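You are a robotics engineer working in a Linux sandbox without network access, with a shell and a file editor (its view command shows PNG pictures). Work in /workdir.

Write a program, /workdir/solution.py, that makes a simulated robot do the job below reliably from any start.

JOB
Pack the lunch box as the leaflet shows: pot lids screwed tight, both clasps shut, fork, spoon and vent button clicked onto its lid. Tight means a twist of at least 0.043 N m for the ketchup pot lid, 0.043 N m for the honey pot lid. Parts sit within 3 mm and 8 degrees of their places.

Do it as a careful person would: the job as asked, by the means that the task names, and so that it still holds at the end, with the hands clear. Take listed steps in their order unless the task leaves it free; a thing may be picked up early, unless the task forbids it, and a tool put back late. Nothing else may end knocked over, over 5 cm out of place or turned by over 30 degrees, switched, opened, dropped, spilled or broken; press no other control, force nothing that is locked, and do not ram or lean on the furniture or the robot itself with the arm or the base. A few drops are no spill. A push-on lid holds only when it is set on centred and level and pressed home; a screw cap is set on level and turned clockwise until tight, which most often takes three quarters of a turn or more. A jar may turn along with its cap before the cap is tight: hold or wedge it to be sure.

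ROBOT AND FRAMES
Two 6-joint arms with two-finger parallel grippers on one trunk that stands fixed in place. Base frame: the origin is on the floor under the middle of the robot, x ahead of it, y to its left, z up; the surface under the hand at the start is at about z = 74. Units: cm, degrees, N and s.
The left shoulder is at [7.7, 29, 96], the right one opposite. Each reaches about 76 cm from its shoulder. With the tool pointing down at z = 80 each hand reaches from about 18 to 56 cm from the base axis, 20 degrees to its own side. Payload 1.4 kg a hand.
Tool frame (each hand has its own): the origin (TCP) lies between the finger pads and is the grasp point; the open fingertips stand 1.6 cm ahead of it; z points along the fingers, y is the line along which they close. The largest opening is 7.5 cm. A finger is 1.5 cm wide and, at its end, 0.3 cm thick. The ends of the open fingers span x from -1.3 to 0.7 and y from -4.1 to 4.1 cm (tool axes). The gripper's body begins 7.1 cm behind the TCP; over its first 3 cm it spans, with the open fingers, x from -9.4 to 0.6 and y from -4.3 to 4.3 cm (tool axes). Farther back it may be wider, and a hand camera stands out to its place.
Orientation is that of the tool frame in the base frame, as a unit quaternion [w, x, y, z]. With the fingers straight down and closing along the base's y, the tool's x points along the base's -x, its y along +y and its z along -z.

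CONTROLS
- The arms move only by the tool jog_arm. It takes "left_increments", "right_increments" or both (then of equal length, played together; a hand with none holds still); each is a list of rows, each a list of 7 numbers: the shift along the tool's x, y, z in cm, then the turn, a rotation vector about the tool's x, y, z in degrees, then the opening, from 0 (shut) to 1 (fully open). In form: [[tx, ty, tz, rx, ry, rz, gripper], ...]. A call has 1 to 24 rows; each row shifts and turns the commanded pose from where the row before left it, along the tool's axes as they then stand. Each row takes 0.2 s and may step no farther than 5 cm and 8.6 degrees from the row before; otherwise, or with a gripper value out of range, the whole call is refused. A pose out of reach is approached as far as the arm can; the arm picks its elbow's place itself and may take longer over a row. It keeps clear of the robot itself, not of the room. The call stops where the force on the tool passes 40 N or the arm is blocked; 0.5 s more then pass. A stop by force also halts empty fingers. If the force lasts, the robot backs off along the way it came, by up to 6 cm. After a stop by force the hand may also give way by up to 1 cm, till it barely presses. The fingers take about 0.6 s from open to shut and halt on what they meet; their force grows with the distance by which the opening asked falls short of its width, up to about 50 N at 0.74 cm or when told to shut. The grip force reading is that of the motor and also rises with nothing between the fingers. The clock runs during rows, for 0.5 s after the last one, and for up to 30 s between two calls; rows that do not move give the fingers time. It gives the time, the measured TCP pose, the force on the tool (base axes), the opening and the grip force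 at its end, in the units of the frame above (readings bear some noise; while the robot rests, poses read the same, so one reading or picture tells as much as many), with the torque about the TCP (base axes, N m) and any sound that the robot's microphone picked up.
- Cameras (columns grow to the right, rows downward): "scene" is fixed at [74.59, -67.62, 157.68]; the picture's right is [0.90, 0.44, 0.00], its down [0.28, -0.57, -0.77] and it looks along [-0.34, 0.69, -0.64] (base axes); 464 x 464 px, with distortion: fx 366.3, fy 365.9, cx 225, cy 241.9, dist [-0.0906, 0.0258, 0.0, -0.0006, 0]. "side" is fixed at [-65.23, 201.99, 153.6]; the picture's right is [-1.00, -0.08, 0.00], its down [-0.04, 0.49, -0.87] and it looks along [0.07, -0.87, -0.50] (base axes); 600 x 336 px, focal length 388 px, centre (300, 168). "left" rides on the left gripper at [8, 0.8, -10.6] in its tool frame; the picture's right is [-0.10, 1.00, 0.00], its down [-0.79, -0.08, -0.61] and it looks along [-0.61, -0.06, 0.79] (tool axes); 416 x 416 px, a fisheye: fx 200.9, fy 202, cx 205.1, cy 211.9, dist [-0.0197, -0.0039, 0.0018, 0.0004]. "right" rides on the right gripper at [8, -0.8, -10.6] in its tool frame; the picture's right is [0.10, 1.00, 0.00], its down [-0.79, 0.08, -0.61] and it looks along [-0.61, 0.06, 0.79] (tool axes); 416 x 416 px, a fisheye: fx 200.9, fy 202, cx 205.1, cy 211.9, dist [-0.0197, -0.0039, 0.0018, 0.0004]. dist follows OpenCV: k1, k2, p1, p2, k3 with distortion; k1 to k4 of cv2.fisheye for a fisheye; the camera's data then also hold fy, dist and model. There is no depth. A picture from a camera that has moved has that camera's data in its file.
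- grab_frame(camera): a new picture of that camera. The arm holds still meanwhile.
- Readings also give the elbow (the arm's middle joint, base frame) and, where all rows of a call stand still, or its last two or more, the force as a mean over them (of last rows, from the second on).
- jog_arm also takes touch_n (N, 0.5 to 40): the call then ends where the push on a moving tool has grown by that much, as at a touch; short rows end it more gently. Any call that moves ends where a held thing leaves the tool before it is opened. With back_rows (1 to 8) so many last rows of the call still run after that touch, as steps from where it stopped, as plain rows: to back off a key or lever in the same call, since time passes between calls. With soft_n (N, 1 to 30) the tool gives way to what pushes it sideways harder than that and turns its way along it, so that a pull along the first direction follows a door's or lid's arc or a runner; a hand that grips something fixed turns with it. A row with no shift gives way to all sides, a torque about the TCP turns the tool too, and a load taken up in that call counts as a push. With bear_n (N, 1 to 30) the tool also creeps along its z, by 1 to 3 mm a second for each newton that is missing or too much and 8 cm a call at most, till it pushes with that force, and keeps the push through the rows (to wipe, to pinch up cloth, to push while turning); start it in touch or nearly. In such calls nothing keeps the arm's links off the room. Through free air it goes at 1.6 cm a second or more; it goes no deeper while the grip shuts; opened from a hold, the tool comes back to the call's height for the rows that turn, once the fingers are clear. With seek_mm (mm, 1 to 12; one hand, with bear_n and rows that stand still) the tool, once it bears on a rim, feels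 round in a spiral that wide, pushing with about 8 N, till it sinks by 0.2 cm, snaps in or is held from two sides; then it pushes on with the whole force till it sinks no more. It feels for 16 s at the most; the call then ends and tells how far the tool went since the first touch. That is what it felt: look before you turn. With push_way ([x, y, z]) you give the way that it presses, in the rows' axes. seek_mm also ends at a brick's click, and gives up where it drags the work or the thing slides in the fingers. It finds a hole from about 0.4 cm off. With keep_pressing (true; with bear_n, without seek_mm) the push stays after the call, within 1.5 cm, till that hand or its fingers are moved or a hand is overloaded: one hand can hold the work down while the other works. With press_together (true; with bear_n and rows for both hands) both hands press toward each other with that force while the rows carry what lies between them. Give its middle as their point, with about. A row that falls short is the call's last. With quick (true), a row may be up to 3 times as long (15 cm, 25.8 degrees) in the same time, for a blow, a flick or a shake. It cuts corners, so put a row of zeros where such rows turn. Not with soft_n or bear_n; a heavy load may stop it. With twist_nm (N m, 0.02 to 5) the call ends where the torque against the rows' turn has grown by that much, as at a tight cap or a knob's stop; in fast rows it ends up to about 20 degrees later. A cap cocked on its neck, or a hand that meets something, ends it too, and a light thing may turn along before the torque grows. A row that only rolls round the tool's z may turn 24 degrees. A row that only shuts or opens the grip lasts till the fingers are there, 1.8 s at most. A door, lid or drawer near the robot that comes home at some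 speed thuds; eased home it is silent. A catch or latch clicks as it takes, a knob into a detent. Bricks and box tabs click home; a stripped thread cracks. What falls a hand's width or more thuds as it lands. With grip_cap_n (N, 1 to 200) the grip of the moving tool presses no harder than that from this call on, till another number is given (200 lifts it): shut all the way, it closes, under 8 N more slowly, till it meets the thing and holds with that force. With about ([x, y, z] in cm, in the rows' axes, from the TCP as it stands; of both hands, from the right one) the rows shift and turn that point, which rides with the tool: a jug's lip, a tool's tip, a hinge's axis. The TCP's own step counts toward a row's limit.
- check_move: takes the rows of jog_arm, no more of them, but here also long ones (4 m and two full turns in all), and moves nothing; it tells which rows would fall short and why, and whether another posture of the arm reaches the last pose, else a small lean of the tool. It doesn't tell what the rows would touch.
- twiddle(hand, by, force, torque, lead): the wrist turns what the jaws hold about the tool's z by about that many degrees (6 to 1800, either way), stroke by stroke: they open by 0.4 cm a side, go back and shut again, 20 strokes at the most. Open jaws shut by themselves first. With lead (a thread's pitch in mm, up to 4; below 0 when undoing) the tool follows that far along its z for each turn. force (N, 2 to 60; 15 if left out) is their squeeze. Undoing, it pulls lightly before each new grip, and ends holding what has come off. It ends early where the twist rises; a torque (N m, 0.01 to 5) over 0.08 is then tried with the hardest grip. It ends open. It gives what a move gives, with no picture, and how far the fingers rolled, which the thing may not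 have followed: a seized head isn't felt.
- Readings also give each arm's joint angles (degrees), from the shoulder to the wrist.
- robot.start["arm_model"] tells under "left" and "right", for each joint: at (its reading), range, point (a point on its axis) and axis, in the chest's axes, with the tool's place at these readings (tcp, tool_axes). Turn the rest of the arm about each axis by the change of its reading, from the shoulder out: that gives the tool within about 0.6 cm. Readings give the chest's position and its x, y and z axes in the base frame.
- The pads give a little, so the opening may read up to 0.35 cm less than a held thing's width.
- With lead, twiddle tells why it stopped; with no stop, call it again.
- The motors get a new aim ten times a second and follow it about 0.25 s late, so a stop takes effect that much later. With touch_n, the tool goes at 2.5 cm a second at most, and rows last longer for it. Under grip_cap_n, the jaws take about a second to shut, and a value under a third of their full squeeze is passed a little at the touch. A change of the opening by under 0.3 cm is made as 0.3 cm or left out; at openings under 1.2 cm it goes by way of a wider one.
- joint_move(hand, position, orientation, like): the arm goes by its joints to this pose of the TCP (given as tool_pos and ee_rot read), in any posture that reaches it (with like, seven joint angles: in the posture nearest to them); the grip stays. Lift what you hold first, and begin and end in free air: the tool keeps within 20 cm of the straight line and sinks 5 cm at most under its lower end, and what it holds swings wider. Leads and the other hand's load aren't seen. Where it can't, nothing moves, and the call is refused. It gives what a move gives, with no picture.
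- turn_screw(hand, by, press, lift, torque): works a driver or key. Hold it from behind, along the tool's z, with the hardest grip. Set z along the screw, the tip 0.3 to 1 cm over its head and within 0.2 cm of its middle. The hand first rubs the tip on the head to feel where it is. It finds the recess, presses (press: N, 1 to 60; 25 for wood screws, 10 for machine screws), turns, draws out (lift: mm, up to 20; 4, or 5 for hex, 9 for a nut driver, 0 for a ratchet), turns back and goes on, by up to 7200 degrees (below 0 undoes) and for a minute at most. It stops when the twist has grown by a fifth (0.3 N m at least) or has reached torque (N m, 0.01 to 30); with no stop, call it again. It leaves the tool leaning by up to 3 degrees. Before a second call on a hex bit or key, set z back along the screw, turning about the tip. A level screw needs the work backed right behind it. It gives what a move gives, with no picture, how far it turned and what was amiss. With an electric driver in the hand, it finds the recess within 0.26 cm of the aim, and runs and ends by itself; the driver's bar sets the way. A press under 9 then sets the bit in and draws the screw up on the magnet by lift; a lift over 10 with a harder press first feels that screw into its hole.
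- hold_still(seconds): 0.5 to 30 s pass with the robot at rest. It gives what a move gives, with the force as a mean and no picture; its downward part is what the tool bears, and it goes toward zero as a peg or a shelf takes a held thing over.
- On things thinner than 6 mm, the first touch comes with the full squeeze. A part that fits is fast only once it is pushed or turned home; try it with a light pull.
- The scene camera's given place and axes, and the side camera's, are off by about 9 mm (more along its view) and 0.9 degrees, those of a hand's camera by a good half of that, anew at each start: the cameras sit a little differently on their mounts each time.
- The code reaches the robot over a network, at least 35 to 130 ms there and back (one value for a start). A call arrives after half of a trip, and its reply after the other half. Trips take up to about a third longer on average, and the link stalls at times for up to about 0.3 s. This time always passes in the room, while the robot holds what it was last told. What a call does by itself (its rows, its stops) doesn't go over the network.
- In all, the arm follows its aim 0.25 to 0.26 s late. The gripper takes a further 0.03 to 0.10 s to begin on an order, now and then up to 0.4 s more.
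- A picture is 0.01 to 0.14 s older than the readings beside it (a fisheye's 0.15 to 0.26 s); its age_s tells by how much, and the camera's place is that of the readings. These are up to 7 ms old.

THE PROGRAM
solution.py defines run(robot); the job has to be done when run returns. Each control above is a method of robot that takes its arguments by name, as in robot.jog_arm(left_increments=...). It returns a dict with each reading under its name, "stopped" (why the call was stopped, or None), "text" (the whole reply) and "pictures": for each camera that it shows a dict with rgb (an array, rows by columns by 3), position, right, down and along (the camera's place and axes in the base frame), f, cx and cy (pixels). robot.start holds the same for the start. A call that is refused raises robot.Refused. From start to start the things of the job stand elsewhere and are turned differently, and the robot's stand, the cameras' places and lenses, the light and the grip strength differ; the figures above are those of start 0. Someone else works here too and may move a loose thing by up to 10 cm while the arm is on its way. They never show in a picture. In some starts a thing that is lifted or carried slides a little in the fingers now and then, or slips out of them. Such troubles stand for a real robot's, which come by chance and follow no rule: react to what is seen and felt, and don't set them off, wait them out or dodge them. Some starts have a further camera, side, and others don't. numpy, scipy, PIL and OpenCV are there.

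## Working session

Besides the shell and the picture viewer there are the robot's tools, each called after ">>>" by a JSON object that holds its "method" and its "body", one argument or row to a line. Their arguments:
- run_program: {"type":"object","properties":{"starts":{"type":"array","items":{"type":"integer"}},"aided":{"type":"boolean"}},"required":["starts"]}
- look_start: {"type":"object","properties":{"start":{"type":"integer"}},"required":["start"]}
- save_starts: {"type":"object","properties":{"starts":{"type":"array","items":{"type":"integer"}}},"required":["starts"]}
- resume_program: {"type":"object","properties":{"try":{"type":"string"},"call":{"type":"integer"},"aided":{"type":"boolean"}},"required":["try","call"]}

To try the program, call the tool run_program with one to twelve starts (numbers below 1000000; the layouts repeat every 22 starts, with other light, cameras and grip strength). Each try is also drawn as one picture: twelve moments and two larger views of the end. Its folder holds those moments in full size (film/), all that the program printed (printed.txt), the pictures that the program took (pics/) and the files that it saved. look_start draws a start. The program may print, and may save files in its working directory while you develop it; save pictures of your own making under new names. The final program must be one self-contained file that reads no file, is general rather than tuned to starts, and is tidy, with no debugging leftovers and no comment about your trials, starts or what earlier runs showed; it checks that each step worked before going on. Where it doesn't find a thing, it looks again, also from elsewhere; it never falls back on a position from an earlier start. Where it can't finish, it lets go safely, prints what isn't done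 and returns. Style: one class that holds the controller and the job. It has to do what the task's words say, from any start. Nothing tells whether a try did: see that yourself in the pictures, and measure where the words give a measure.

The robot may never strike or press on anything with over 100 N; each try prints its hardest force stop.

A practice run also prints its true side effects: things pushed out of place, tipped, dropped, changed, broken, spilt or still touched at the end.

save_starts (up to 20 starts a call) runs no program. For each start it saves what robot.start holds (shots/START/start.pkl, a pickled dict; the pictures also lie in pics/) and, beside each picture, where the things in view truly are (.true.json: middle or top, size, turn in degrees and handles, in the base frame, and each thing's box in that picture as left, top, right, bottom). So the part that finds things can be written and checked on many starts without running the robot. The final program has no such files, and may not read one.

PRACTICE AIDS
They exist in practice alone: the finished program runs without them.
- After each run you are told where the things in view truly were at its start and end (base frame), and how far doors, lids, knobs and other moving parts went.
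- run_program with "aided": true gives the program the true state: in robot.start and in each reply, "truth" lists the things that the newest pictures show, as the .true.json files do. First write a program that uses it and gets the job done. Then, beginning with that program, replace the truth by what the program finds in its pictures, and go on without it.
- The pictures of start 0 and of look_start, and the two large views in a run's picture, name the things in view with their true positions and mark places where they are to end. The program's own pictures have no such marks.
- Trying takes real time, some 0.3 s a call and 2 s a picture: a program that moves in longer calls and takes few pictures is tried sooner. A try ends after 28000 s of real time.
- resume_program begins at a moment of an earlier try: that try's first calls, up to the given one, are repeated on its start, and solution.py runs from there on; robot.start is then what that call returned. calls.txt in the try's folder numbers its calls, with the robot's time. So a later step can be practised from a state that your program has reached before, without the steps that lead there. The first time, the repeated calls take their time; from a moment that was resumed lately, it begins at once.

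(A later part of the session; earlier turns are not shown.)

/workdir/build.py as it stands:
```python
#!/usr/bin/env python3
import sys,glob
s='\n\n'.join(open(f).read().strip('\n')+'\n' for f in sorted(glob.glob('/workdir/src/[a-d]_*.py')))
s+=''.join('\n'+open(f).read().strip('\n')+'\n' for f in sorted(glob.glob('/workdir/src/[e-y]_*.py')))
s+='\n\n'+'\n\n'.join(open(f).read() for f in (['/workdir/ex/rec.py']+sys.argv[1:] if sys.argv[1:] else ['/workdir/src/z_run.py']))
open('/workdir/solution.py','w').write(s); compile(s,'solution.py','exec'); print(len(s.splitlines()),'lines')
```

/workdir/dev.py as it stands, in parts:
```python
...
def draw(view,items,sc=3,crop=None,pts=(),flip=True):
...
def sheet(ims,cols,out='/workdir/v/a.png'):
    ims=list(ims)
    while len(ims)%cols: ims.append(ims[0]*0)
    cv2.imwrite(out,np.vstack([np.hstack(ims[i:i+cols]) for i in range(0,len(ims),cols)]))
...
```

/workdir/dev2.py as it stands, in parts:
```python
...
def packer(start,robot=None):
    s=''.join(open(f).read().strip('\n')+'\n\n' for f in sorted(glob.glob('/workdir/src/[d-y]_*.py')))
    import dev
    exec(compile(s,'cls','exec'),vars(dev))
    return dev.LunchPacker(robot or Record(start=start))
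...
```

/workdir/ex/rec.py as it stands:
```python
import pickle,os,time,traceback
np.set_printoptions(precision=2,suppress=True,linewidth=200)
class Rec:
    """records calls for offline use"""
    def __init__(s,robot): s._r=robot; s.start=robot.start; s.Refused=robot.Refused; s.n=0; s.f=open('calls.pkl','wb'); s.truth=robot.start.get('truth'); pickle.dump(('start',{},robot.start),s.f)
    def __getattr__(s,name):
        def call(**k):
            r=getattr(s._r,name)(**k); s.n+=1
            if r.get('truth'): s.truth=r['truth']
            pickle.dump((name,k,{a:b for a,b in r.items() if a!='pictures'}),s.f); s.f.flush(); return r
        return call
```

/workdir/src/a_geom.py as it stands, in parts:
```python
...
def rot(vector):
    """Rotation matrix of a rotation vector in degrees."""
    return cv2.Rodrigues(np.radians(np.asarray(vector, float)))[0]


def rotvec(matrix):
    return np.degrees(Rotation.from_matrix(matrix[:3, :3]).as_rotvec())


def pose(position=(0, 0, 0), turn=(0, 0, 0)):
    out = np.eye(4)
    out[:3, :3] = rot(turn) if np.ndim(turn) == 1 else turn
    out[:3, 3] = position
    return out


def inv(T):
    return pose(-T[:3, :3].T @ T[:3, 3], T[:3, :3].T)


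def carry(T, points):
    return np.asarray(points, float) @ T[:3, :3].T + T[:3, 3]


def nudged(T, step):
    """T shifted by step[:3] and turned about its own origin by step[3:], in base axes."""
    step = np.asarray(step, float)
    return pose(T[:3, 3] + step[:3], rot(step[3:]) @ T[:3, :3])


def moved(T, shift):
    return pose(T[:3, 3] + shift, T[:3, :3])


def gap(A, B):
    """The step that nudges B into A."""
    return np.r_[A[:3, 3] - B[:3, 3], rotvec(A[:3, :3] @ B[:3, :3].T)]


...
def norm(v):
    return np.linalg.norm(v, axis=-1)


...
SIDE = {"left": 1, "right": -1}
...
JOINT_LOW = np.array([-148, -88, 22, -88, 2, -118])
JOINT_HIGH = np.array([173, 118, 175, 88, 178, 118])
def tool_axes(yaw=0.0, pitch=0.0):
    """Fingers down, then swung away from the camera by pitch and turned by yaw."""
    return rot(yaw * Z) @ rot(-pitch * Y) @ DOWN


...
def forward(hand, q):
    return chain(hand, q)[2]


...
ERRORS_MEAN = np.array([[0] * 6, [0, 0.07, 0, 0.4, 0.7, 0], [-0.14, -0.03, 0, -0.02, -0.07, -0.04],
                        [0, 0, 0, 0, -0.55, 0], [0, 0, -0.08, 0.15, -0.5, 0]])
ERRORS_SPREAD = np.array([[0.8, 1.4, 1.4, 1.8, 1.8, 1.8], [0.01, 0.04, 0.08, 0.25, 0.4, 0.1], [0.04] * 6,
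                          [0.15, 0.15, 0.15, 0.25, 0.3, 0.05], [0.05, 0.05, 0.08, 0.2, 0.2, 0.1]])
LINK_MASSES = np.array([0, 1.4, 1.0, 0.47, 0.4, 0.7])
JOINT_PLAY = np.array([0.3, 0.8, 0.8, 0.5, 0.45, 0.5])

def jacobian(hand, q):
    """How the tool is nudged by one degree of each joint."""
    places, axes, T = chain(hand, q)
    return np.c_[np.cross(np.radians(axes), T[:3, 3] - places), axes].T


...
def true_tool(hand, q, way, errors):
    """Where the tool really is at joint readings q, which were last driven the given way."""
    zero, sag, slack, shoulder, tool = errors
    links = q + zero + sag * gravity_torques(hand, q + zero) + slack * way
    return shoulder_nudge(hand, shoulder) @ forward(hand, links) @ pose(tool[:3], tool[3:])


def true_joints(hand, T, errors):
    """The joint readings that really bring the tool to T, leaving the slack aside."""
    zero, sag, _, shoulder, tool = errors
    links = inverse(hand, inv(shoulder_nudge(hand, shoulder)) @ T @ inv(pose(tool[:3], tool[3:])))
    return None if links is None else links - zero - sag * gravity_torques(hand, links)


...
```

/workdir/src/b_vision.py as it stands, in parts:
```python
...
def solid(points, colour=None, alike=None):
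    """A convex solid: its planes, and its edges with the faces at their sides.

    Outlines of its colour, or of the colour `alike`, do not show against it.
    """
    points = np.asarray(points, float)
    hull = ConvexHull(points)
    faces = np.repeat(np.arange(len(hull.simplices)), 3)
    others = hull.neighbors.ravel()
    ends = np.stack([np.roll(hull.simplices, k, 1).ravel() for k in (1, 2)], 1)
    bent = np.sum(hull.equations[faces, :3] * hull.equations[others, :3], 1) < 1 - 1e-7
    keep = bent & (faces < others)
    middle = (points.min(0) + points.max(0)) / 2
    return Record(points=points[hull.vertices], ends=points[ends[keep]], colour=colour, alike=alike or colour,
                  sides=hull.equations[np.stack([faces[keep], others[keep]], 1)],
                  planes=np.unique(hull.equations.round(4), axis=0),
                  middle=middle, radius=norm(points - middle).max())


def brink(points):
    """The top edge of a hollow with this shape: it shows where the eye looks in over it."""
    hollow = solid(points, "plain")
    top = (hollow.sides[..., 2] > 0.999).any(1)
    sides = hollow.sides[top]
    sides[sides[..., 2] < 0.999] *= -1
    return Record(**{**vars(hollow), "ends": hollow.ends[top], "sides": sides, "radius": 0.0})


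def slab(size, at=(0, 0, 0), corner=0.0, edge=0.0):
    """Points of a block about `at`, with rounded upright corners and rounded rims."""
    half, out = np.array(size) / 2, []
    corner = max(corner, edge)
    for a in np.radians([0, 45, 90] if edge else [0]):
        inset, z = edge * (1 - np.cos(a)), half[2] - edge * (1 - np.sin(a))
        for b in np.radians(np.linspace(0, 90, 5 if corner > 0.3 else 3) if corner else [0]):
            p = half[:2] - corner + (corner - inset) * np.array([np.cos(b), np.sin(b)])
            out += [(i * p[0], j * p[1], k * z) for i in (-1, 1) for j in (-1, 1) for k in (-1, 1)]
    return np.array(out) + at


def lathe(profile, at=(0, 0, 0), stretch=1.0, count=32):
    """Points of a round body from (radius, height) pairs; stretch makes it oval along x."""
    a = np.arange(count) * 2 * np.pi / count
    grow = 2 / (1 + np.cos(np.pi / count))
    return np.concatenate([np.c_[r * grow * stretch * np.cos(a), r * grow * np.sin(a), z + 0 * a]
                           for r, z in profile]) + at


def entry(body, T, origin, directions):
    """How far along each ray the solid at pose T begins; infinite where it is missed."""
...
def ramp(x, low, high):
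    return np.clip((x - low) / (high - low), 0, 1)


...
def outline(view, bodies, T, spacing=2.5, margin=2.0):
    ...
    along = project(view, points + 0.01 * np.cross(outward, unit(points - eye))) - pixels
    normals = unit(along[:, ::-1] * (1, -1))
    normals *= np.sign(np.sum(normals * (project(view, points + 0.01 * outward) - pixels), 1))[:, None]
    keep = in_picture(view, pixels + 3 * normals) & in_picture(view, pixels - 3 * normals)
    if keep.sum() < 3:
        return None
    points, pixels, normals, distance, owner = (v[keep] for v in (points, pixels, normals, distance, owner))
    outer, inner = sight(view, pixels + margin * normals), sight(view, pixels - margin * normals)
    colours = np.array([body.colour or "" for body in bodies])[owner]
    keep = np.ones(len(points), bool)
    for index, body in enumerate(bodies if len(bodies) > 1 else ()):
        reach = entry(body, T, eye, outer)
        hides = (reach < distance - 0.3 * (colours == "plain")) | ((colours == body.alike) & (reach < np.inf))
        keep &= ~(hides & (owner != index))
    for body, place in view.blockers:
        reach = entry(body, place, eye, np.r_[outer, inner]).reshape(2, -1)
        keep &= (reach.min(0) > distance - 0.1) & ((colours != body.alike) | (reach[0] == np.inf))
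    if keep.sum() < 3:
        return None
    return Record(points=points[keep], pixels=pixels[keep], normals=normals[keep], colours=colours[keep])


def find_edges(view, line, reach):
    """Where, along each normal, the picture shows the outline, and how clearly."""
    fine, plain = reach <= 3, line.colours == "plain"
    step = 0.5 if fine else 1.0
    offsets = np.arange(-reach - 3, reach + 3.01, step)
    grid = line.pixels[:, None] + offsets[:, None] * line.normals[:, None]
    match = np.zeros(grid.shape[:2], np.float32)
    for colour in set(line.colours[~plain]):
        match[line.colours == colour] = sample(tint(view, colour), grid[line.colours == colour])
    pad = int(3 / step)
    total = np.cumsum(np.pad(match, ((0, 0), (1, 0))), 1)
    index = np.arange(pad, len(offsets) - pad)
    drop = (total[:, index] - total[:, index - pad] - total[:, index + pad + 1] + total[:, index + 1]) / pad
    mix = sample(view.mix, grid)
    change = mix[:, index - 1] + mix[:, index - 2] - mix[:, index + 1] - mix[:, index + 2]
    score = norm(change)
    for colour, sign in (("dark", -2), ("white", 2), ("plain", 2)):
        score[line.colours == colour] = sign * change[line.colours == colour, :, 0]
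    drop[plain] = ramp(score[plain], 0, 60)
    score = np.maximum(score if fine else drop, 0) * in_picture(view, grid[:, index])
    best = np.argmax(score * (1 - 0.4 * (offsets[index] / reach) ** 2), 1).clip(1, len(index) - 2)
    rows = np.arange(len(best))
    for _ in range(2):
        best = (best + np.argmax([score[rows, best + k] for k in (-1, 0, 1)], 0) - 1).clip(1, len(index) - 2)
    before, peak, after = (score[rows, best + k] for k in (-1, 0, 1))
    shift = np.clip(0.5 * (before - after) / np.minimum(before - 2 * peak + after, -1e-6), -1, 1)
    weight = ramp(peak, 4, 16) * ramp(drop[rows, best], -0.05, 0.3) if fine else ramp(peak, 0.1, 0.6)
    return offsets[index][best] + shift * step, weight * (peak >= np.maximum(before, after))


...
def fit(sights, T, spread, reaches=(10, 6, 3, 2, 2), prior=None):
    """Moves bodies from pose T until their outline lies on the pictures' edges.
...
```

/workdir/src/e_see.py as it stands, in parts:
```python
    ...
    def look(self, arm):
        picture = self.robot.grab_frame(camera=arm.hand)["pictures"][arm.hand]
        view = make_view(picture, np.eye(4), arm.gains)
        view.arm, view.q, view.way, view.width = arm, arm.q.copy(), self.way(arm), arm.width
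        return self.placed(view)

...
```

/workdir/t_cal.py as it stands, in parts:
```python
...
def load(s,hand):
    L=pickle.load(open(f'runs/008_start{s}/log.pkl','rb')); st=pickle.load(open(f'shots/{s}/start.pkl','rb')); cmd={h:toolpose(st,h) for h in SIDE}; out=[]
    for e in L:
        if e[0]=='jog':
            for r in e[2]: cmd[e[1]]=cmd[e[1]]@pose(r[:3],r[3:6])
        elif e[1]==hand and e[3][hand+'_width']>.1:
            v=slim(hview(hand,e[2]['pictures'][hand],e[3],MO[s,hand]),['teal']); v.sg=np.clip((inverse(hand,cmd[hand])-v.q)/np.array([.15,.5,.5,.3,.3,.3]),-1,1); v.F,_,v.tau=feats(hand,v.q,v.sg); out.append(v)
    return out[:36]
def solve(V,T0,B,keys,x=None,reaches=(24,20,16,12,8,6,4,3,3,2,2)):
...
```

```bash
cd /workdir
python3 - <<'E'
import re
s=open('src/b_vision.py').read()
a=s.index('def brink'); b=s.index('def slab'); s=s[:a]+s[b:]
s=s.replace('''    Outlines of its colour, or of the colour `alike`, do not show against it.
''','''    Solids that are `alike` in colour do not show against each other.
''')
s=s.replace('''    colours = np.array([body.colour or "" for body in bodies])[owner]
    keep = np.ones(len(points), bool)
    for index, body in enumerate(bodies if len(bodies) > 1 else ()):
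        reach = entry(body, T, eye, outer)
        hides = (reach < distance - 0.3 * (colours == "plain")) | ((colours == body.alike) & (reach < np.inf))
''','''    colours = np.array([body.colour or "" for body in bodies])[owner]
    alike = np.array([body.alike or "" for body in bodies])[owner]
    keep = np.ones(len(points), bool)
    for index, body in enumerate(bodies if len(bodies) > 1 else ()):
        reach = entry(body, T, eye, outer)
        hides = (reach < distance - 0.6) | ((alike == body.alike) & (reach < np.inf))
''')
s=s.replace('((colours != body.alike) | (reach[0] == np.inf))','((alike != body.alike) | (reach[0] == np.inf))')
s=s.replace('fine, plain = reach <= 3, line.colours == "plain"','fine = reach <= 3')
s=s.replace('set(line.colours[~plain])','set(line.colours)')
s=s.replace(', ("white", 2), ("plain", 2))',', ("white", 2))').replace('    drop[plain] = ramp(score[plain], 0, 60)\n','')
open('src/b_vision.py','w').write(s)
s=open('src/a_geom.py').read()
s=s.replace('JOINT_PLAY = np.array([0.3, 0.8, 0.8, 0.5, 0.45, 0.5])','''JOINT_PLAY = np.array([0.25, 0.7, 0.45, 0.38, 0.42, 0.42])  # how far friction holds a joint behind its aim
STIFFNESS = np.array([1.4, 1.4, 1.4, 0.175, 0.175, 0.175])  # N m per degree
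READING_NOISE = np.array([0.012, 0.012, 0.012, 0.04, 0.04, 0.04])''')
open('src/a_geom.py','w').write(s)
E
cat > src/c_parts.py <<'E'
# ---------------------------------------------------------------- the gripper

CAMERA_AT = np.array([8.0, 0.8, -10.6])
MOUNT_SPREAD = np.array([0.4, 0.4, 0.5, 0.3, 0.3, 0.3])
POSE_NOISE = np.array([0.04, 0.04, 0.04, 0.12, 0.12, 0.12])
WIDEST, TIP = 7.5, 1.6
FINGER_TIP = [(0.65, 0, TIP), (0.65, 0.27, TIP), (-0.38, 0, TIP), (-0.38, 0.15, TIP)]
FINGER_KINK = [(0.65, 0, -1.04), (0.65, 0.72, -1.04), (-1.2, 0, 0.93), (-1.2, 0.15, 0.93)]
FINGER_ROOT = [(0.65, 0.28, -5), (0.65, 2.34, -5), (-6.35, 0.28, -5), (-6.35, 0.5, -5)]
FINGER_BASE = [(x, y, z) for x in (0.9, -8) for y in (0.2, 3.1) for z in (-4.7, -7)]
PALM = solid(slab((10.4, 9.4, 10), (-4.2, 0, -11.3)), alike="dark")


def nominal_mount(hand):
    """The hand camera's pose in the tool frame, as built."""
    s = SIDE[hand]
    return pose(CAMERA_AT * (1, s, 1), rot((90 + 5.6 * s) * Z) @ rot(-37.75 * X))


@lru_cache(maxsize=200)
def gripper(width):
    parts = ((FINGER_TIP + FINGER_KINK, "dark"), (FINGER_KINK + FINGER_ROOT, "dark"), (FINGER_BASE, None))
    return [solid((np.array(points) + (0, width / 2 + 0.01, 0)) * (1, s, 1), colour, "dark")
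            for s in (1, -1) for points, colour in parts] + [PALM]


@lru_cache(maxsize=200)
def gripper_points(width):
    """Points along the edges of the fingers, the hand's body and its camera."""
    edges = [np.linspace(a, b, 6) for i in range(4) for a, b in
             ((FINGER_TIP[i], FINGER_KINK[i]), (FINGER_KINK[i], FINGER_ROOT[i]))]
    finger = np.concatenate(edges + [np.array(FINGER_BASE) * (0.9, 0.8, 1)]) + (0, width / 2, 0)
    body = [(x, y, -7.1) for x in np.linspace(-9.4, 0.6, 5) for y in np.linspace(-4.5, 4.5, 5)]
    camera = [(x, y, z) for x, z in ((6, -10), (8, -9.3), (10.5, -11.5)) for y in (-2.5, 0, 2.5)]
    return np.concatenate([finger, finger * (1, -1, 1), body, camera])


# ---------------------------------------------------------------- the lunch box and its parts
# Each part's origin lies under its middle and its x runs lengthwise; the box's x points to the rings.

TABLE, MAT = 74.0, 74.8
BOX_SIZE, FLOOR = (23.5, 14.97, 5.6), 0.3
HINGE, CLASP_OPEN, CLASP_SHUT = np.array([12.15, 0, 3.94]), -6.0, 90.0
LID_TOP = 1.1


def block(colour, size, corner=0.0, edge=0.0, at=(0, 0, 0), alike=None):
    return solid(slab(size, np.add(at, size[2] / 2 * Z), corner, edge), colour, alike)


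def disc(colour, radius, height, edge, at=(0, 0, 0), alike=None, stretch=1.0):
    rim = [(radius - edge * (1 - np.cos(a)), edge * (1 - np.sin(a))) for a in np.radians([0, 45, 90])]
    return solid(lathe(rim + [(r, height - z) for r, z in rim], at, stretch), colour, alike)


def pot(colour, alike=None):
    return [disc(colour, 2.02, 2.75, 0.1, alike=alike), disc(colour, 1.85, 0.9, 0.1, 2.47 * Z, alike)]


def cup(colour):
    return [solid(lathe([(2.19, 0), (2.82, 2.56), (2.8, 2.6)]), colour)]


def fork_head(start, end, half, thickness, at):
    neck = [(x, s * y, z) for x, y in ((start, 0.48), (3.2, half), (3.4, half))
            for s in (1, -1) for z in (0, thickness)]
    return [solid(np.add(neck, at), "orange")] + [
        block("orange", (end - 3.2, 0.42, thickness), at=np.add(at, (end / 2 + 1.6, k * (half - 0.21), 0)))
        for k in (-1, 0, 1)]


def clasp_frame(end, angle):
    """The frame of the clasp at one end of the box (1 or -1), raised by this angle."""
    return pose(turn=(90 - 90 * end) * Z) @ pose(HINGE, -angle * Y)


@lru_cache(maxsize=200)
def clasp(end, angle):
    return [solid(carry(clasp_frame(end, angle), slab(size, at)), "orange")
            for size, at in (((2.97, 5.92, 0.32), (1.4, 0, 0)), ((0.32, 5.92, 1.16), (2.73, 0, 0.42)))]


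def kind(size, period, bodies, width, tips, squeeze):
    """A kind of part.  It looks the same after a turn by `period` (0 if round), and is held over
    `width`, with the fingertips `tips` above its foot and a force of `squeeze`."""
    return Record(size=np.array(size), period=period, bodies=bodies, colour=bodies[0].colour,
                  width=width, tips=tips, squeeze=squeeze)


BOX_SHELL = solid(np.r_[slab((23.5, 14.97, 1), 5.1 * Z, 0.87, 0.08), slab((23.19, 14.66, 2), Z, 0.87, 0.33)], "teal")
BOX_LUGS = [block(None, (0.9, 8.2, 1.0), at=(12.1 * end, 0, 3.45)) for end in (1, -1)]
BOX_WALLS = [block(None, size, at=np.multiply(at, side)) for side in (1, -1)
             for size, at in (((23.3, 0.3, 5.6), (0, 7.33, 0)), ((0.3, 14.8, 5.6), (11.6, 0, 0)))]
LID_BODIES = [
    block("green", (23.7, 15.2, 0.06), 1.0, at=(LID_TOP - 0.06) * Z),
    block("teal", (7.95, 1.31, 2.1), 0.3, 0.3, 0.75 * Z),
    disc("teal", 0.385, 0.72, 0.03, (-8.03, 0, LID_TOP)),
    disc("purple", 1.365, 0.02, 0.005, (3.62, -4.425, LID_TOP), stretch=1.525),
    *fork_head(1.4, 5.85, 1.1, 0.02, (0, 4.425, LID_TOP)),
    *[block("teal", (0.76, 0.3, 0.58), 0.06, 0.06, (x, y + side, LID_TOP))
      for x in (-4.71, 0.71) for y in (-4.425, 4.425) for side in (-0.873, 0.873)]]
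TOMATO = solid(lathe([(1.47 * np.sin(a), 1.39 * (1 - np.cos(a))) for a in np.radians(np.arange(7.5, 180, 15))]), "red")

KINDS = {
    "box": kind(BOX_SIZE, 360, [BOX_SHELL], 0.3, 3.0, 40),
    "divider": kind((14.2, 0.4, 4.5), 180, [block("green", (14.2, 0.4, 4.5))], 0.4, 2.6, 30),
    "ice pack": kind((12.5, 4.2, 1.4), 180, [block("blue", (12.5, 4.15, 1.42), 0.5, 0.45)], 4.2, 0.3, 20),
    "bread": kind((9.7, 3.5, 1.6), 180, [block("yellow", (9.6, 3.48, 1.65), 0.7, 0.3)], 3.5, 0.3, 3.5),
    "purple cup": kind((5.6, 5.6, 2.6), 0, cup("purple"), 0.25, 1.1, 10),
    "pink cup": kind((5.6, 5.6, 2.6), 0, cup("pink"), 0.25, 1.1, 10),
    "cheese": kind((3.4, 3.4, 2.0), 0, [disc("cream", 1.68, 2.0, 0.42, alike="yellow")], 3.4, 0.8, 3.5),
    "tomato": kind((3.0, 3.0, 2.8), 0, [TOMATO], 3.0, 0.8, 3.5),
    "honey pot": kind((4.1, 4.1, 3.4), 0, pot("amber", "yellow"), 4.05, 1.6, 15),
    "ketchup pot": kind((4.1, 4.1, 3.4), 0, pot("red"), 4.05, 1.6, 15),
    "honey pot lid": kind((4.3, 4.3, 1.2), 0, [disc("yellow", 2.14, 1.2, 0.08)], 4.3, 0.35, 15),
    "ketchup pot lid": kind((4.3, 4.3, 1.2), 0, [disc("red", 2.14, 1.2, 0.08)], 4.3, 0.35, 15),
    "box lid": kind((23.7, 15.2, 2.85), 360, LID_BODIES, 1.3, 1.45, 45),
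    "vent button": kind((2.2, 2.2, 1.3), 0, [disc("white", 1.08, 1.3, 0.15)], 2.15, 0.3, 30),
    "spoon": kind((11.4, 2.6, 1.1), 360, [block("purple", (7.35, 1.2, 1.12), 0.25, 0.25, -2.02 * X),
                                          disc("purple", 1.31, 0.28, 0.03, (3.64, 0, 0.03), stretch=1.56)], 1.2, 0.25, 35),
    "fork": kind((11.4, 2.1, 1.1), 360, [block("orange", (7.35, 1.22, 1.12), 0.25, 0.25, -2.02 * X),
                                         *fork_head(1.45, 5.65, 1.04, 0.25, 0.03 * Z)], 1.2, 0.25, 35)}
E
cat > src/d_control.py <<'E'
class LunchPacker:
    """Drives both arms by what their cameras show, and packs the box step by step."""

    def __init__(self, robot):
        self.robot = robot
        self.arms = [Record(hand=hand, slots=slice(30 * i, 30 * i + 30), mount=nominal_mount(hand), q=None,
                            way=np.zeros(6), opening=WIDEST, held=None, gains=np.ones(3))
                     for i, hand in enumerate(SIDE)]
        self.state = np.r_[ERRORS_MEAN.ravel(), ERRORS_MEAN.ravel()]
        self.doubt = np.diag(np.r_[ERRORS_SPREAD.ravel(), ERRORS_SPREAD.ravel(), np.ones(6)] ** 2)
        self.read(robot.start)
        for arm in self.arms:
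            arm.aim = arm.q.copy()

    # ------------------------------------------------------------ moving

    def read(self, reply):
        self.reply = reply
        for arm in self.arms:
            w, *xyz = reply[arm.hand + "_ee_rot"]
            T = pose(reply[arm.hand + "_tool_pos"], Rotation.from_quat([*xyz, w]).as_matrix())
            q = np.delete(reply[arm.hand + "_joint angles"], 2)
            J = jacobian(arm.hand, q) / READING_NOISE[:, None]
            q += np.linalg.solve(J.T @ J + np.eye(6) / 0.035 ** 2, J.T @ (gap(T, forward(arm.hand, q)) / READING_NOISE))
            if arm.q is not None:
                arm.way = np.clip(arm.way + (q - arm.q) / 0.2, -1, 1)
            arm.q, arm.width = q, reply[arm.hand + "_width"]
            arm.force = np.array(reply.get(arm.hand + "_mean force", reply[arm.hand + "_wrist_force"]))

    def errors(self, arm):
        return self.state[arm.slots].reshape(5, 6)

    def tool(self, arm):
        """The true pose of the tool, as far as it is known."""
        return true_tool(arm.hand, arm.q, arm.way, self.errors(arm))

    def joints(self, arm, T, margin=0.0):
        """The joint readings for a true tool pose; None where it is out of reach."""
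        q = true_joints(arm.hand, T, self.errors(arm))
        return q if q is not None and (q > JOINT_LOW + margin).all() and (q < JOINT_HIGH - margin).all() else None

    @staticmethod
    def rows(arm, aims):
        """The rows that take the arm's command through these joint angles."""
        rows = []
        for aim in np.clip(aims, JOINT_LOW - 3, JOINT_HIGH + 1):
            step = gap(forward(arm.hand, aim), forward(arm.hand, arm.aim))
            count = int(max(norm(step[:3]) / 4.6, norm(step[3:]) / 8.0)) + 1
            poses = [forward(arm.hand, q) for q in np.linspace(arm.aim, aim, count + 1)]
            for before, after in zip(poses, poses[1:]):
                change = inv(before) @ after
                rows.append([*map(float, change[:3, 3]), *map(float, rotvec(change))])
            arm.aim = aim
        return rows

    def send(self, *moves, rest=1, **options):
        """Plays (arm, joint aims) pairs together; tells why the robot stopped early, if it did."""
        plans = [(arm, self.rows(arm, aims)) for arm, aims in moves]
        count = max(len(rows) for _, rows in plans) + rest
        for first in range(0, count, 24):
            self.read(self.robot.jog_arm(**options, **{
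                arm.hand + "_increments": [row + [float(np.clip(arm.opening / WIDEST, 0, 1))]
                                           for row in (rows + [[0.0] * 6] * count)[first:min(first + 24, count)]]
                for arm, rows in plans}))
            if self.reply["stopped"]:
                for arm, _ in plans:
                    arm.aim = arm.q.copy()
                return self.reply["stopped"]
        return None

    def led(self, arm, path):
        """Joint aims that run ahead of the path by what the joints' friction holds back."""
        aims, last, lead = [], arm.q, np.clip(arm.aim - arm.q, -JOINT_PLAY, JOINT_PLAY)
        slack, way = self.errors(arm)[2], arm.way
        for q in path:
            change = q - slack * way - last
            moves = np.abs(change) > 0.08
            way = np.where(moves, np.sign(change), way)
            lead = np.where(moves, way * JOINT_PLAY, lead)
            last = np.where(moves, q - slack * way, last)
            aims.append(last + lead)
        return aims

    def line(self, arm, start, end, pace):
        """Joint angles along a straight line of the tool, easing off at both ends."""
        first, last = (true_joints(arm.hand, T, self.errors(arm)) for T in (start, end))
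        if last is None:
            raise RuntimeError("a place is out of reach")
        first = arm.q if first is None else first
        count = int(max(norm(end[:3, 3] - start[:3, 3]) / pace, np.abs(last - first).max() / min(3 * pace, 7))) + 1
        count += count // 3
        path = []
        for k in range(1, count + 1):
            part = k / count - 0.25 * np.sin(2 * np.pi * k / count) / np.pi
            blend = first + (last - first) * part
            T = true_tool(arm.hand, blend, 0, self.errors(arm))
            T[:3, 3] = start[:3, 3] + (end[:3, 3] - start[:3, 3]) * part
            q = self.joints(arm, T)
            path.append(blend if q is None else q)
        return path

    def route(self, arm, poses, pace):
        path, start = [], self.tool(arm)
        for end in poses:
            path += self.line(arm, start, end, pace)
            start = end
        return arm, self.led(arm, path)

    def go(self, arm, *poses, pace=3.0, **options):
        """Moves the tool through true poses, `pace` cm to a row."""
        return self.send(self.route(arm, poses, pace), **options)

    def grip(self, arm, opening, squeeze=200, rest=5):
        arm.opening = opening
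        self.send((arm, [arm.aim]), rest=rest, grip_cap_n=squeeze)
E
sed -i 's/arm.q.copy(), self.way(arm), arm.width/arm.q.copy(), arm.way.copy(), arm.width/' src/e_see.py
cat > ex/e4.py <<'E'
def run(robot):
    R=Rec(robot); p=LunchPacker(R); L,A=p.arms
    p.state,(L.mount,A.mount),BT=pickle.load(open('/workdir/cal0.pkl','rb'))
    p.go(L,pose((24,40,100),tool_axes()))
    def rep(t,arm=A): print(t,p.tool(arm)[:3,3],'w',arm.width,'lead',arm.aim-arm.q,'F',arm.force,p.reply['stopped'])
    G=BT@pose((2,-7.33,3.0+TIP),tool_axes(180,0)); print(p.joints(A,G))
    A.opening=3
    p.go(A,moved(G,8*Z),moved(G,4*Z)); p.go(A,G,pace=1); rep('at wall')
    p.grip(A,0,40); rep('shut'); print(p.reply['text'])
    p.go(A,moved(G,(0,0,1.5)),pace=.5); rep('lift'); R.grab_frame(camera='right'); R.grab_frame(camera='scene')
    p.go(A,moved(G,(0,0,5)),pace=1); rep('lift');  R.grab_frame(camera='scene')
    H=nudged(G,(6,3,5,0,0,10)); H=nudged(G,(3,5,5,0,0,10)); print(p.joints(A,H))
    p.go(A,H,pace=1); rep('moved'); p.go(A,moved(H,-5.2*Z),pace=.7); rep('down'); p.grip(A,3); p.go(A,moved(H,4*Z),pace=1); R.grab_frame(camera='scene')
    p.go(A,pose((24,-40,100),tool_axes()))
E
./build.py ex/e4.py
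```

```text
770 lines
```

>>> {"method": "run_program", "body": {
  "starts": [0],
  "aided": true
}}

```text
start 0: the program crashed; ended at 3 s after 1 calls; force stops 0; side effects: none; picture: runs/011_start0/film.png
truly, at the start (base frame, cm): lunch box middle [50.6, 1.6, 77.6], turned -96.0 degrees; divider middle [51.0, -15.3, 77.5], turned -88.0 degrees; divider middle [51.2, -19.7, 77.5], turned -88.0 degrees; ice pack middle [48.3, -29.3, 75.5], turned -177.0 degrees; egg bread finger middle [58.5, -28.2, 75.6], turned -102.0 degrees; egg bread finger middle [41.5, -28.1, 75.6], turned 163.0 degrees; pink snack cup middle [30.5, 4.2, 76.1], turned -113.0 degrees; purple snack cup middle [28.2, -10.7, 76.1], turned 140.0 degrees; cherry tomato middle [38.7, -13.9, 76.2], turned -88.0 degrees; round cheese middle [53.8, 19.1, 75.8], turned -90.0 degrees; ketchup pot middle [38.5, 21.8, 76.5], turned 92.0 degrees; honey pot middle [25.4, 36.5, 76.5], turned 170.0 degrees; lunch box lid middle [45.6, 33.3, 76.2], turned 2.0 degrees; ketchup pot lid middle [23.6, 29.4, 75.2], turned -61.0 degrees; honey pot lid middle [26.3, 45.4, 74.6], turned 23.0 degrees; lunch fork middle [37.5, 12.6, 75.3], turned -88.0 degrees
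truly, at the end (base frame, cm): lunch box middle [50.6, 1.6, 77.6], turned -96.0 degrees; divider middle [51.0, -15.3, 77.5], turned -88.0 degrees; divider middle [51.2, -19.7, 77.5], turned -88.0 degrees; ice pack middle [48.3, -29.3, 75.5], turned -177.0 degrees; egg bread finger middle [58.5, -28.2, 75.6], turned -102.0 degrees; egg bread finger middle [41.5, -28.1, 75.6], turned 163.0 degrees; pink snack cup middle [30.5, 4.2, 76.1], turned -113.0 degrees; purple snack cup middle [28.2, -10.7, 76.1], turned 140.0 degrees; cherry tomato middle [38.7, -13.9, 76.2], turned -88.0 degrees; round cheese middle [53.8, 19.1, 75.8], turned -90.0 degrees; ketchup pot middle [38.5, 21.8, 76.5], turned 92.0 degrees; honey pot middle [25.4, 36.5, 76.5], turned 170.0 degrees; lunch box lid middle [45.6, 33.3, 76.2], turned 2.0 degrees; ketchup pot lid middle [23.6, 29.4, 75.2], turned -61.0 degrees; honey pot lid middle [26.3, 45.4, 74.6], turned 23.0 degrees; lunch fork middle [37.5, 12.6, 75.3], turned -88.0 degrees
[ 41.69  69.07  39.6   73.6   88.74 -39.32]
Traceback (most recent call last):
  File "solution.py", line 764, in run
    p.go(A,moved(G,8*Z),moved(G,4*Z)); p.go(A,G,pace=1); rep('at wall')
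    ~~~~^^^^^^^^^^^^^^^^^^^^^^^^^^^^^
  File "solution.py", line 695, in go
    return self.send(self.route(arm, poses, pace), **options)
                     ~~~~~~~~~~^^^^^^^^^^^^^^^^^^
  File "solution.py", line 689, in route
    path += self.line(arm, start, end, pace)
            ~~~~~~~~~^^^^^^^^^^^^^^^^^^^^^^^
  File "solution.py", line 672, in line
    raise RuntimeError("a place is out of reach")
RuntimeError: a place is out of reach
```

```bash
cd /workdir && sed -i 's/G=BT@pose((2,-7.33,3.0+TIP),tool_axes(180,0))/G=BT@pose((0,-7.33,3.0+TIP),tool_axes(180,20))/; s/H=nudged(G,(3,5,5,0,0,10))/H=nudged(G,(3,-1,5,0,0,0)); H=nudged(G,(6,-1,5,0,0,0))/' ex/e4.py && python3 - <<'E'
from dev2 import *
p=packer(pickle.load(open('shots/0/start.pkl','rb'))); L,A=p.arms
p.state,(L.mount,A.mount),BT=pickle.load(open('/workdir/cal0.pkl','rb'))
G=BT@pose((0,-7.33,3.0+TIP),tool_axes(180,20))
for d in ((0,0,8),(6,-1,5),(6,-1,0)): print(p.joints(A,moved(G,d)))
E
./build.py ex/e4.py
```

```text
[ 38.55  49.23  58.31  60.35  74.67 -40.69]
[ 33.59  67.14  31.25  70.71  73.6  -45.7 ]
[ 33.61  67.26  42.38  59.44  73.6  -45.67]
770 lines
```

>>> {"method": "run_program", "body": {
  "starts": [0],
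  "aided": true
}}

```text
start 0: the program crashed; ended at 26 s after 12 calls; force stops 0; side effects: none; picture: runs/012_start0/film.png
truly, at the start (base frame, cm): lunch box middle [50.6, 1.6, 77.6], turned -96.0 degrees; divider middle [51.0, -15.3, 77.5], turned -88.0 degrees; divider middle [51.2, -19.7, 77.5], turned -88.0 degrees; ice pack middle [48.3, -29.3, 75.5], turned -177.0 degrees; egg bread finger middle [58.5, -28.2, 75.6], turned -102.0 degrees; egg bread finger middle [41.5, -28.1, 75.6], turned 163.0 degrees; pink snack cup middle [30.5, 4.2, 76.1], turned -113.0 degrees; purple snack cup middle [28.2, -10.7, 76.1], turned 140.0 degrees; cherry tomato middle [38.7, -13.9, 76.2], turned -88.0 degrees; round cheese middle [53.8, 19.1, 75.8], turned -90.0 degrees; ketchup pot middle [38.5, 21.8, 76.5], turned 92.0 degrees; honey pot middle [25.4, 36.5, 76.5], turned 170.0 degrees; lunch box lid middle [45.6, 33.3, 76.2], turned 2.0 degrees; ketchup pot lid middle [23.6, 29.4, 75.2], turned -61.0 degrees; honey pot lid middle [26.3, 45.4, 74.6], turned 23.0 degrees; lunch fork middle [37.5, 12.6, 75.3], turned -88.0 degrees
truly, at the end (base frame, cm): lunch box middle [56.0, 2.6, 77.6], turned -98.0 degrees; divider middle [51.0, -15.3, 77.5], turned -88.0 degrees; divider middle [51.2, -19.7, 77.5], turned -88.0 degrees; ice pack middle [48.3, -29.3, 75.5], turned -177.0 degrees; egg bread finger middle [58.5, -28.2, 75.6], turned -102.0 degrees; egg bread finger middle [41.5, -28.1, 75.6], turned 163.0 degrees; pink snack cup middle [30.5, 4.2, 76.1], turned -113.0 degrees; purple snack cup middle [28.2, -10.7, 76.1], turned 140.0 degrees; cherry tomato middle [38.7, -13.9, 76.2], turned -88.0 degrees; round cheese middle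 [53.8, 19.1, 75.8], turned -90.0 degrees; ketchup pot middle [38.5, 21.8, 76.5], turned 92.0 degrees; honey pot middle [25.4, 36.5, 76.5], turned 170.0 degrees; lunch box lid middle [45.6, 33.3, 76.2], turned 2.0 degrees; ketchup pot lid middle [23.6, 29.4, 75.2], turned -61.0 degrees; honey pot lid middle [26.3, 45.4, 74.6], turned 23.0 degrees; lunch fork middle [37.5, 12.6, 75.3], turned -88.0 degrees
[ 38.61  53.63  68.81  45.42  74.68 -40.63]
at wall [43.51  2.97 79.51] w 3.01 lead [ 0.25  0.65  0.77 -0.73 -0.19  0.49] F [0.3 0.1 2.5] None
shut [43.26  2.93 79.44] w 0.88 lead [ 0.26  0.62  0.7  -1.2   0.28  0.64] F [-0.57 -0.83  2.65] None
clock: 13.0
left_tool_pos: [24.72, 39.76, 99.83]
left_ee_rot: [0.01, 0.01, 1.0, -0.012]
left_wrist_force: [-0.9, -1.4, -1.6]
left_mean force: [-1.17, -1.56, -0.77]
left_torque: [0.06, 0.04, 0.02]
left_width: 7.49
left_grasp_force: 0.2
left_joint angles: [-23.9, -5.1, 0.0, 105.1, 79.5, 88.2, -25.0]
left_elbow: [5.7, 29.9, 122.3]
right_tool_pos: [42.88, 1.9, 79.22]
right_ee_rot: [0.102, -0.641, 0.748, 0.138]
right_wrist_force: [-3.2, -2.8, 2.7]
right_mean force: [-0.57, -0.83, 2.65]
right_torque: [0.14, -0.18, 0.16]
right_width: 0.88
right_grasp_force: 36.7
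right_joint angles: [38.7, 53.8, 0.0, 68.6, 46.2, 73.9, -40.8]
right_elbow: [24.21, -15.39, 111.61]
right joints allow a turn about the tool's z of: [160.0, -70.0]
chest position: [-0.0, -0.01, 96.01]
chest axes: [[1.0, 0.0, 0.0001], [0.0, 1.0, 0.0], [-0.0001, 0.0, 1.0]]
lift [42.99  2.85 80.07] w 0.84 lead [ 0.06 -1.91 -0.17 -0.31  1.02  0.5 ] F [ 2.6  1.5 -3. ] None
lift [42.73  2.3  83.08] w 0.84 lead [-0.18 -1.86 -1.2  -0.49  0.47  0.04] F [ 0.7  1.  -3.9] None
[ 33.59  67.14  31.25  70.71  73.6  -45.7 ]
moved [48.79  1.38 83.4 ] w 0.84 lead [-0.23 -0.4  -0.4  -1.23 -0.44 -0.68] F [-8.3 -4.1 -2.8] None
down [48.84  1.49 79.48] w 0.84 lead [-0.21  0.91  0.83 -2.83 -0.11 -0.28] F [-4.1 -1.6  3.2] None
Traceback (most recent call last):
  File "solution.py", line 769, in run
    p.go(A,H,pace=1); rep('moved'); p.go(A,moved(H,-5.2*Z),pace=.7); rep('down'); p.grip(A,3); p.go(A,moved(H,4*Z),pace=1); R.grab_frame(camera='scene')
                                                                                               ~~~~^^^^^^^^^^^^^^^^^^^^^^^
  File "solution.py", line 695, in go
    return self.send(self.route(arm, poses, pace), **options)
                     ~~~~~~~~~~^^^^^^^^^^^^^^^^^^
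  File "solution.py", line 689, in route
    path += self.line(arm, start, end, pace)
            ~~~~~~~~~^^^^^^^^^^^^^^^^^^^^^^^
  File "solution.py", line 672, in line
    raise RuntimeError("a place is out of reach")
RuntimeError: a place is out of reach
```

```bash
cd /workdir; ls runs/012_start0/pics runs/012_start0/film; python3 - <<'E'
import cv2,glob,numpy as np
f=sorted(glob.glob('/workdir/runs/012_start0/pics/*.png')); print(f)
a=cv2.imread([x for x in f if 'right' in x][-1])[::-1,::-1]; s=[cv2.imread(x) for x in f if 'scene' in x][-2:]
o=np.hstack([cv2.resize(a[80:330,90:340],(625,625),interpolation=cv2.INTER_CUBIC)]+[cv2.resize(x[215:340,190:315],(625,625),interpolation=cv2.INTER_CUBIC) for x in s[-1:]])
cv2.imwrite('/workdir/v/a.png',o)
E
```

```text
runs/012_start0/film:
00_0s.png
01_8s.png
02_8s.png
03_15s.png
04_15s.png
05_15s.png
06_15s.png
07_17s.png
08_17s.png
09_24s.png
10_24s.png
11_26s.png

runs/012_start0/pics:
000_left.json
000_left.png
000_right.json
000_right.png
000_scene.json
000_scene.png
000_side.json
000_side.png
008_right.json
008_right.png
009_scene.json
009_scene.png
011_scene.json
011_scene.png
['/workdir/runs/012_start0/pics/000_left.png', '/workdir/runs/012_start0/pics/000_right.png', '/workdir/runs/012_start0/pics/000_scene.png', '/workdir/runs/012_start0/pics/000_side.png', '/workdir/runs/012_start0/pics/008_right.png', '/workdir/runs/012_start0/pics/009_scene.png', '/workdir/runs/012_start0/pics/011_scene.png']
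```

View /workdir/v/a.png

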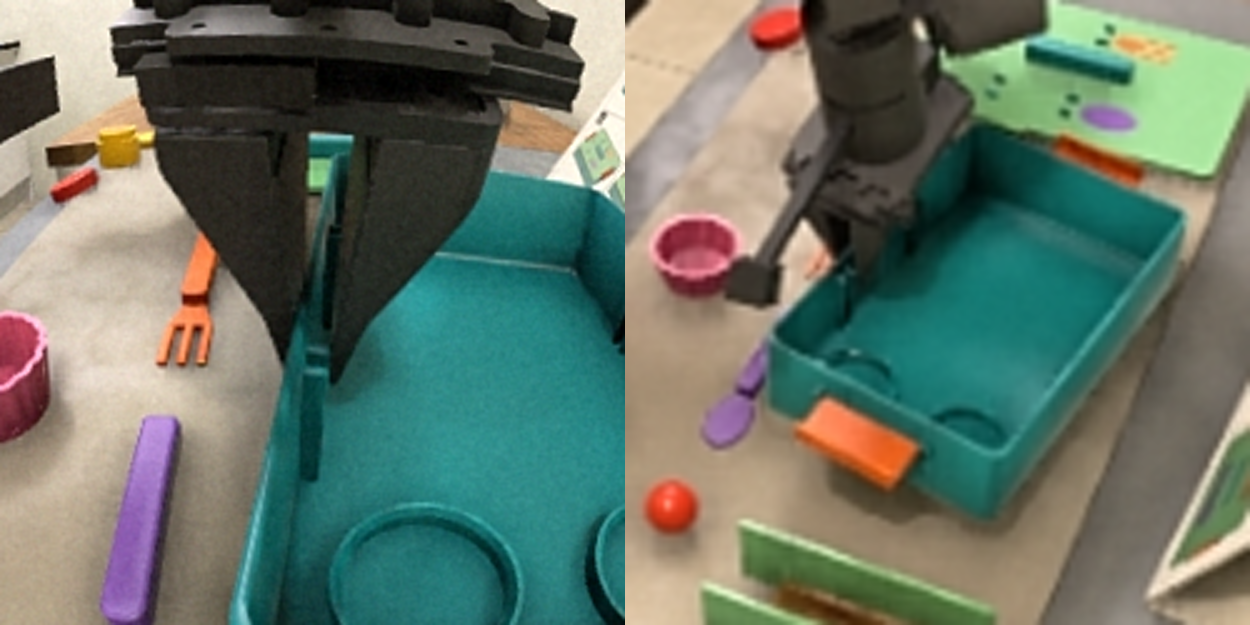

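```bash
cd /workdir && cat >> dev2.py <<'E'
def loadcalls(run):
    f=open(f'{run}/calls.pkl','rb'); out=[]
    while True:
        try: out.append(pickle.load(f))
        except EOFError: return out
def runpic(run,n,cam):
    d=json.load(open(f'{run}/pics/{n:03d}_{cam}.json')); d['rgb']=cv2.imread(f'{run}/pics/{n:03d}_{cam}.png')[...,::-1]; return d
E
python3 - <<'E'
from dev2 import *
C=loadcalls('runs/012_start0'); p=packer(C[0][2]); L,A=p.arms
p.state,(L.mount,A.mount),BT=pickle.load(open('/workdir/cal0.pkl','rb'))
for n,k,r in C[1:8]: p.read(r); print(n,r['right_width'],r['right_grasp_force'])
p.robot=Record(grab_frame=lambda camera:{'pictures':{camera:runpic('runs/012_start0',8,'right')}}); v=p.look(A)
T=BT@pose((0,0,0)); T=nudged(T,(-.4,0,.3,0,2,0))
f=fit([(v,[BOX_SHELL])],T,(.5,.5,.5,3,3,3),(16,10,6,3,2,2)); print(gap(f.T,BT),f.support,f.count)
W=inv(v.tool)@f.T; print(carry(W,[(u,y,z) for u in (-2,2) for z in (3.2,5.6) for y in (-7.48,-7.2)]))
sheet([draw(v,[([BOX_SHELL],f.T),(gripper(.84),v.tool)],3,(60,60,340,330),pts=[carry(f.T,np.linspace((-11,y,5.6),(11,y,5.6),40)) for y in (-7.48,-7.2)])],1)
E
```

```text
jog_arm 7.49 0.0
jog_arm 3.01 0.1
jog_arm 3.01 0.1
jog_arm 0.88 36.7
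jog_arm 0.84 37.6Traceback (most recent call last):
  File "<stdin>", line 4, in <module>
  File "cls", line 20, in read
    cv2.circle(im,tuple(np.int32(((p+.5)*sc-.5)*16)),12 if sc<4 else 20,(255,255,255) if ww>.5 and abs(ee)<1 else (255,0,255),-1,cv2.LINE_AA,4)
              ^^^^^^^^^^^^^^^^^^^^^^^^^^^
KeyError: 'left_ee_rot'
```

View /workdir/v/a.png

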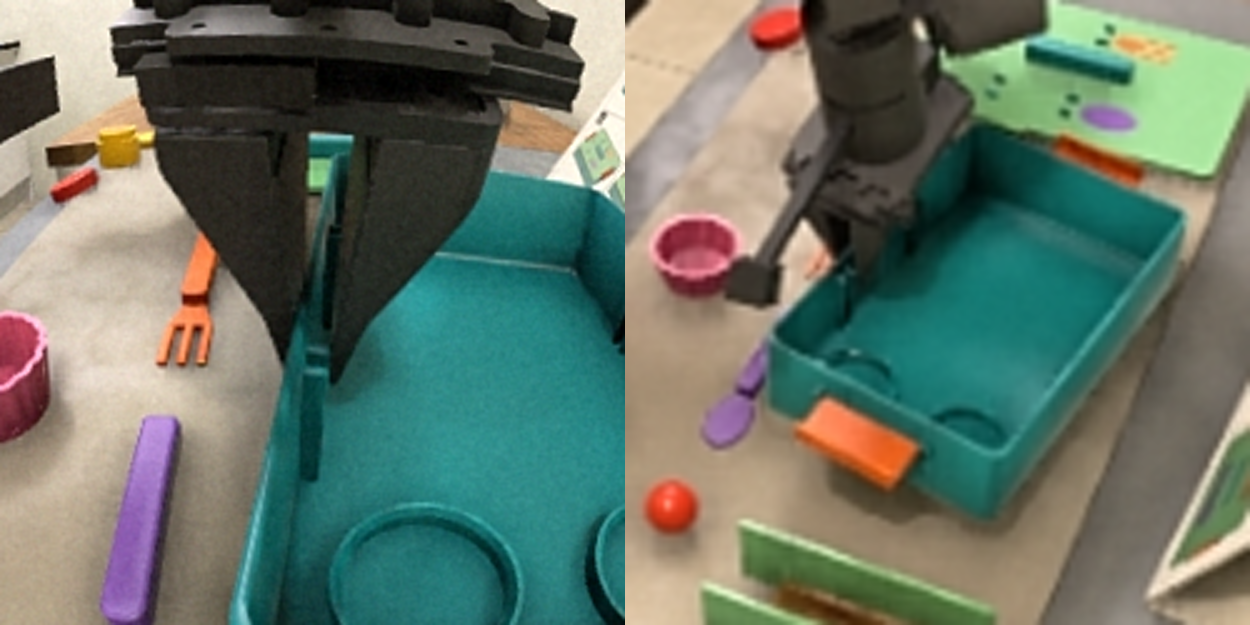

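```bash
cd /workdir && cat runs/012_start0/calls.txt | cut -c1-150 && python3 - <<'E'
from dev2 import *
C=loadcalls('runs/012_start0'); p=packer(C[0][2]); L,A=p.arms
p.state,(L.mount,A.mount),BT=pickle.load(open('/workdir/cal0.pkl','rb'))
for n,k,r in C[1:6]: p.read(r)
p.robot=Record(grab_frame=lambda camera:{'pictures':{camera:runpic('runs/012_start0',8,'right')}}); v=p.look(A)
T=BT@pose((0,0,0)); T=nudged(T,(-.4,0,.3,0,2,0))
f=fit([(v,[BOX_SHELL])],T,(.5,.5,.5,3,3,3),(16,10,6,3,2,2)); print(gap(f.T,BT),f.support,f.count)
W=inv(v.tool)@f.T; print(carry(W,[(u,y,z) for u in (-2,2) for z in (3.2,5.6) for y in (-7.48,-7.2)]))
sheet([draw(v,[([BOX_SHELL],f.T),(gripper(.84),v.tool)],3,(60,60,340,330),pts=[carry(f.T,np.linspace((-11,y,5.6),(11,y,5.6),40)) for y in (-7.48,-7.2)])],1)
E
```

```text
1 3.4 s jog_arm
2 8.2 s jog_arm
3 10.2 s jog_arm
4 13.0 s jog_arm
5 15.1 s jog_arm
6 15.2 s grab_frame
7 15.2 s grab_frame
8 17.3 s jog_arm
9 17.3 s grab_frame
10 20.9 s jog_arm
11 23.5 s jog_arm
12 25.5 s jog_arm
[-0.84  0.08  0.41 -0.83  0.66 -1.12] 0.71628034 110.307175
[[-1.68  0.36  2.28]
 [-1.67  0.08  2.28]
 [-2.5   0.4   0.03]
 [-2.5   0.12  0.03]
 [ 2.08  0.46  0.91]
 [ 2.08  0.18  0.9 ]
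 [ 1.25  0.5  -1.34]
 [ 1.26  0.22 -1.35]]
```

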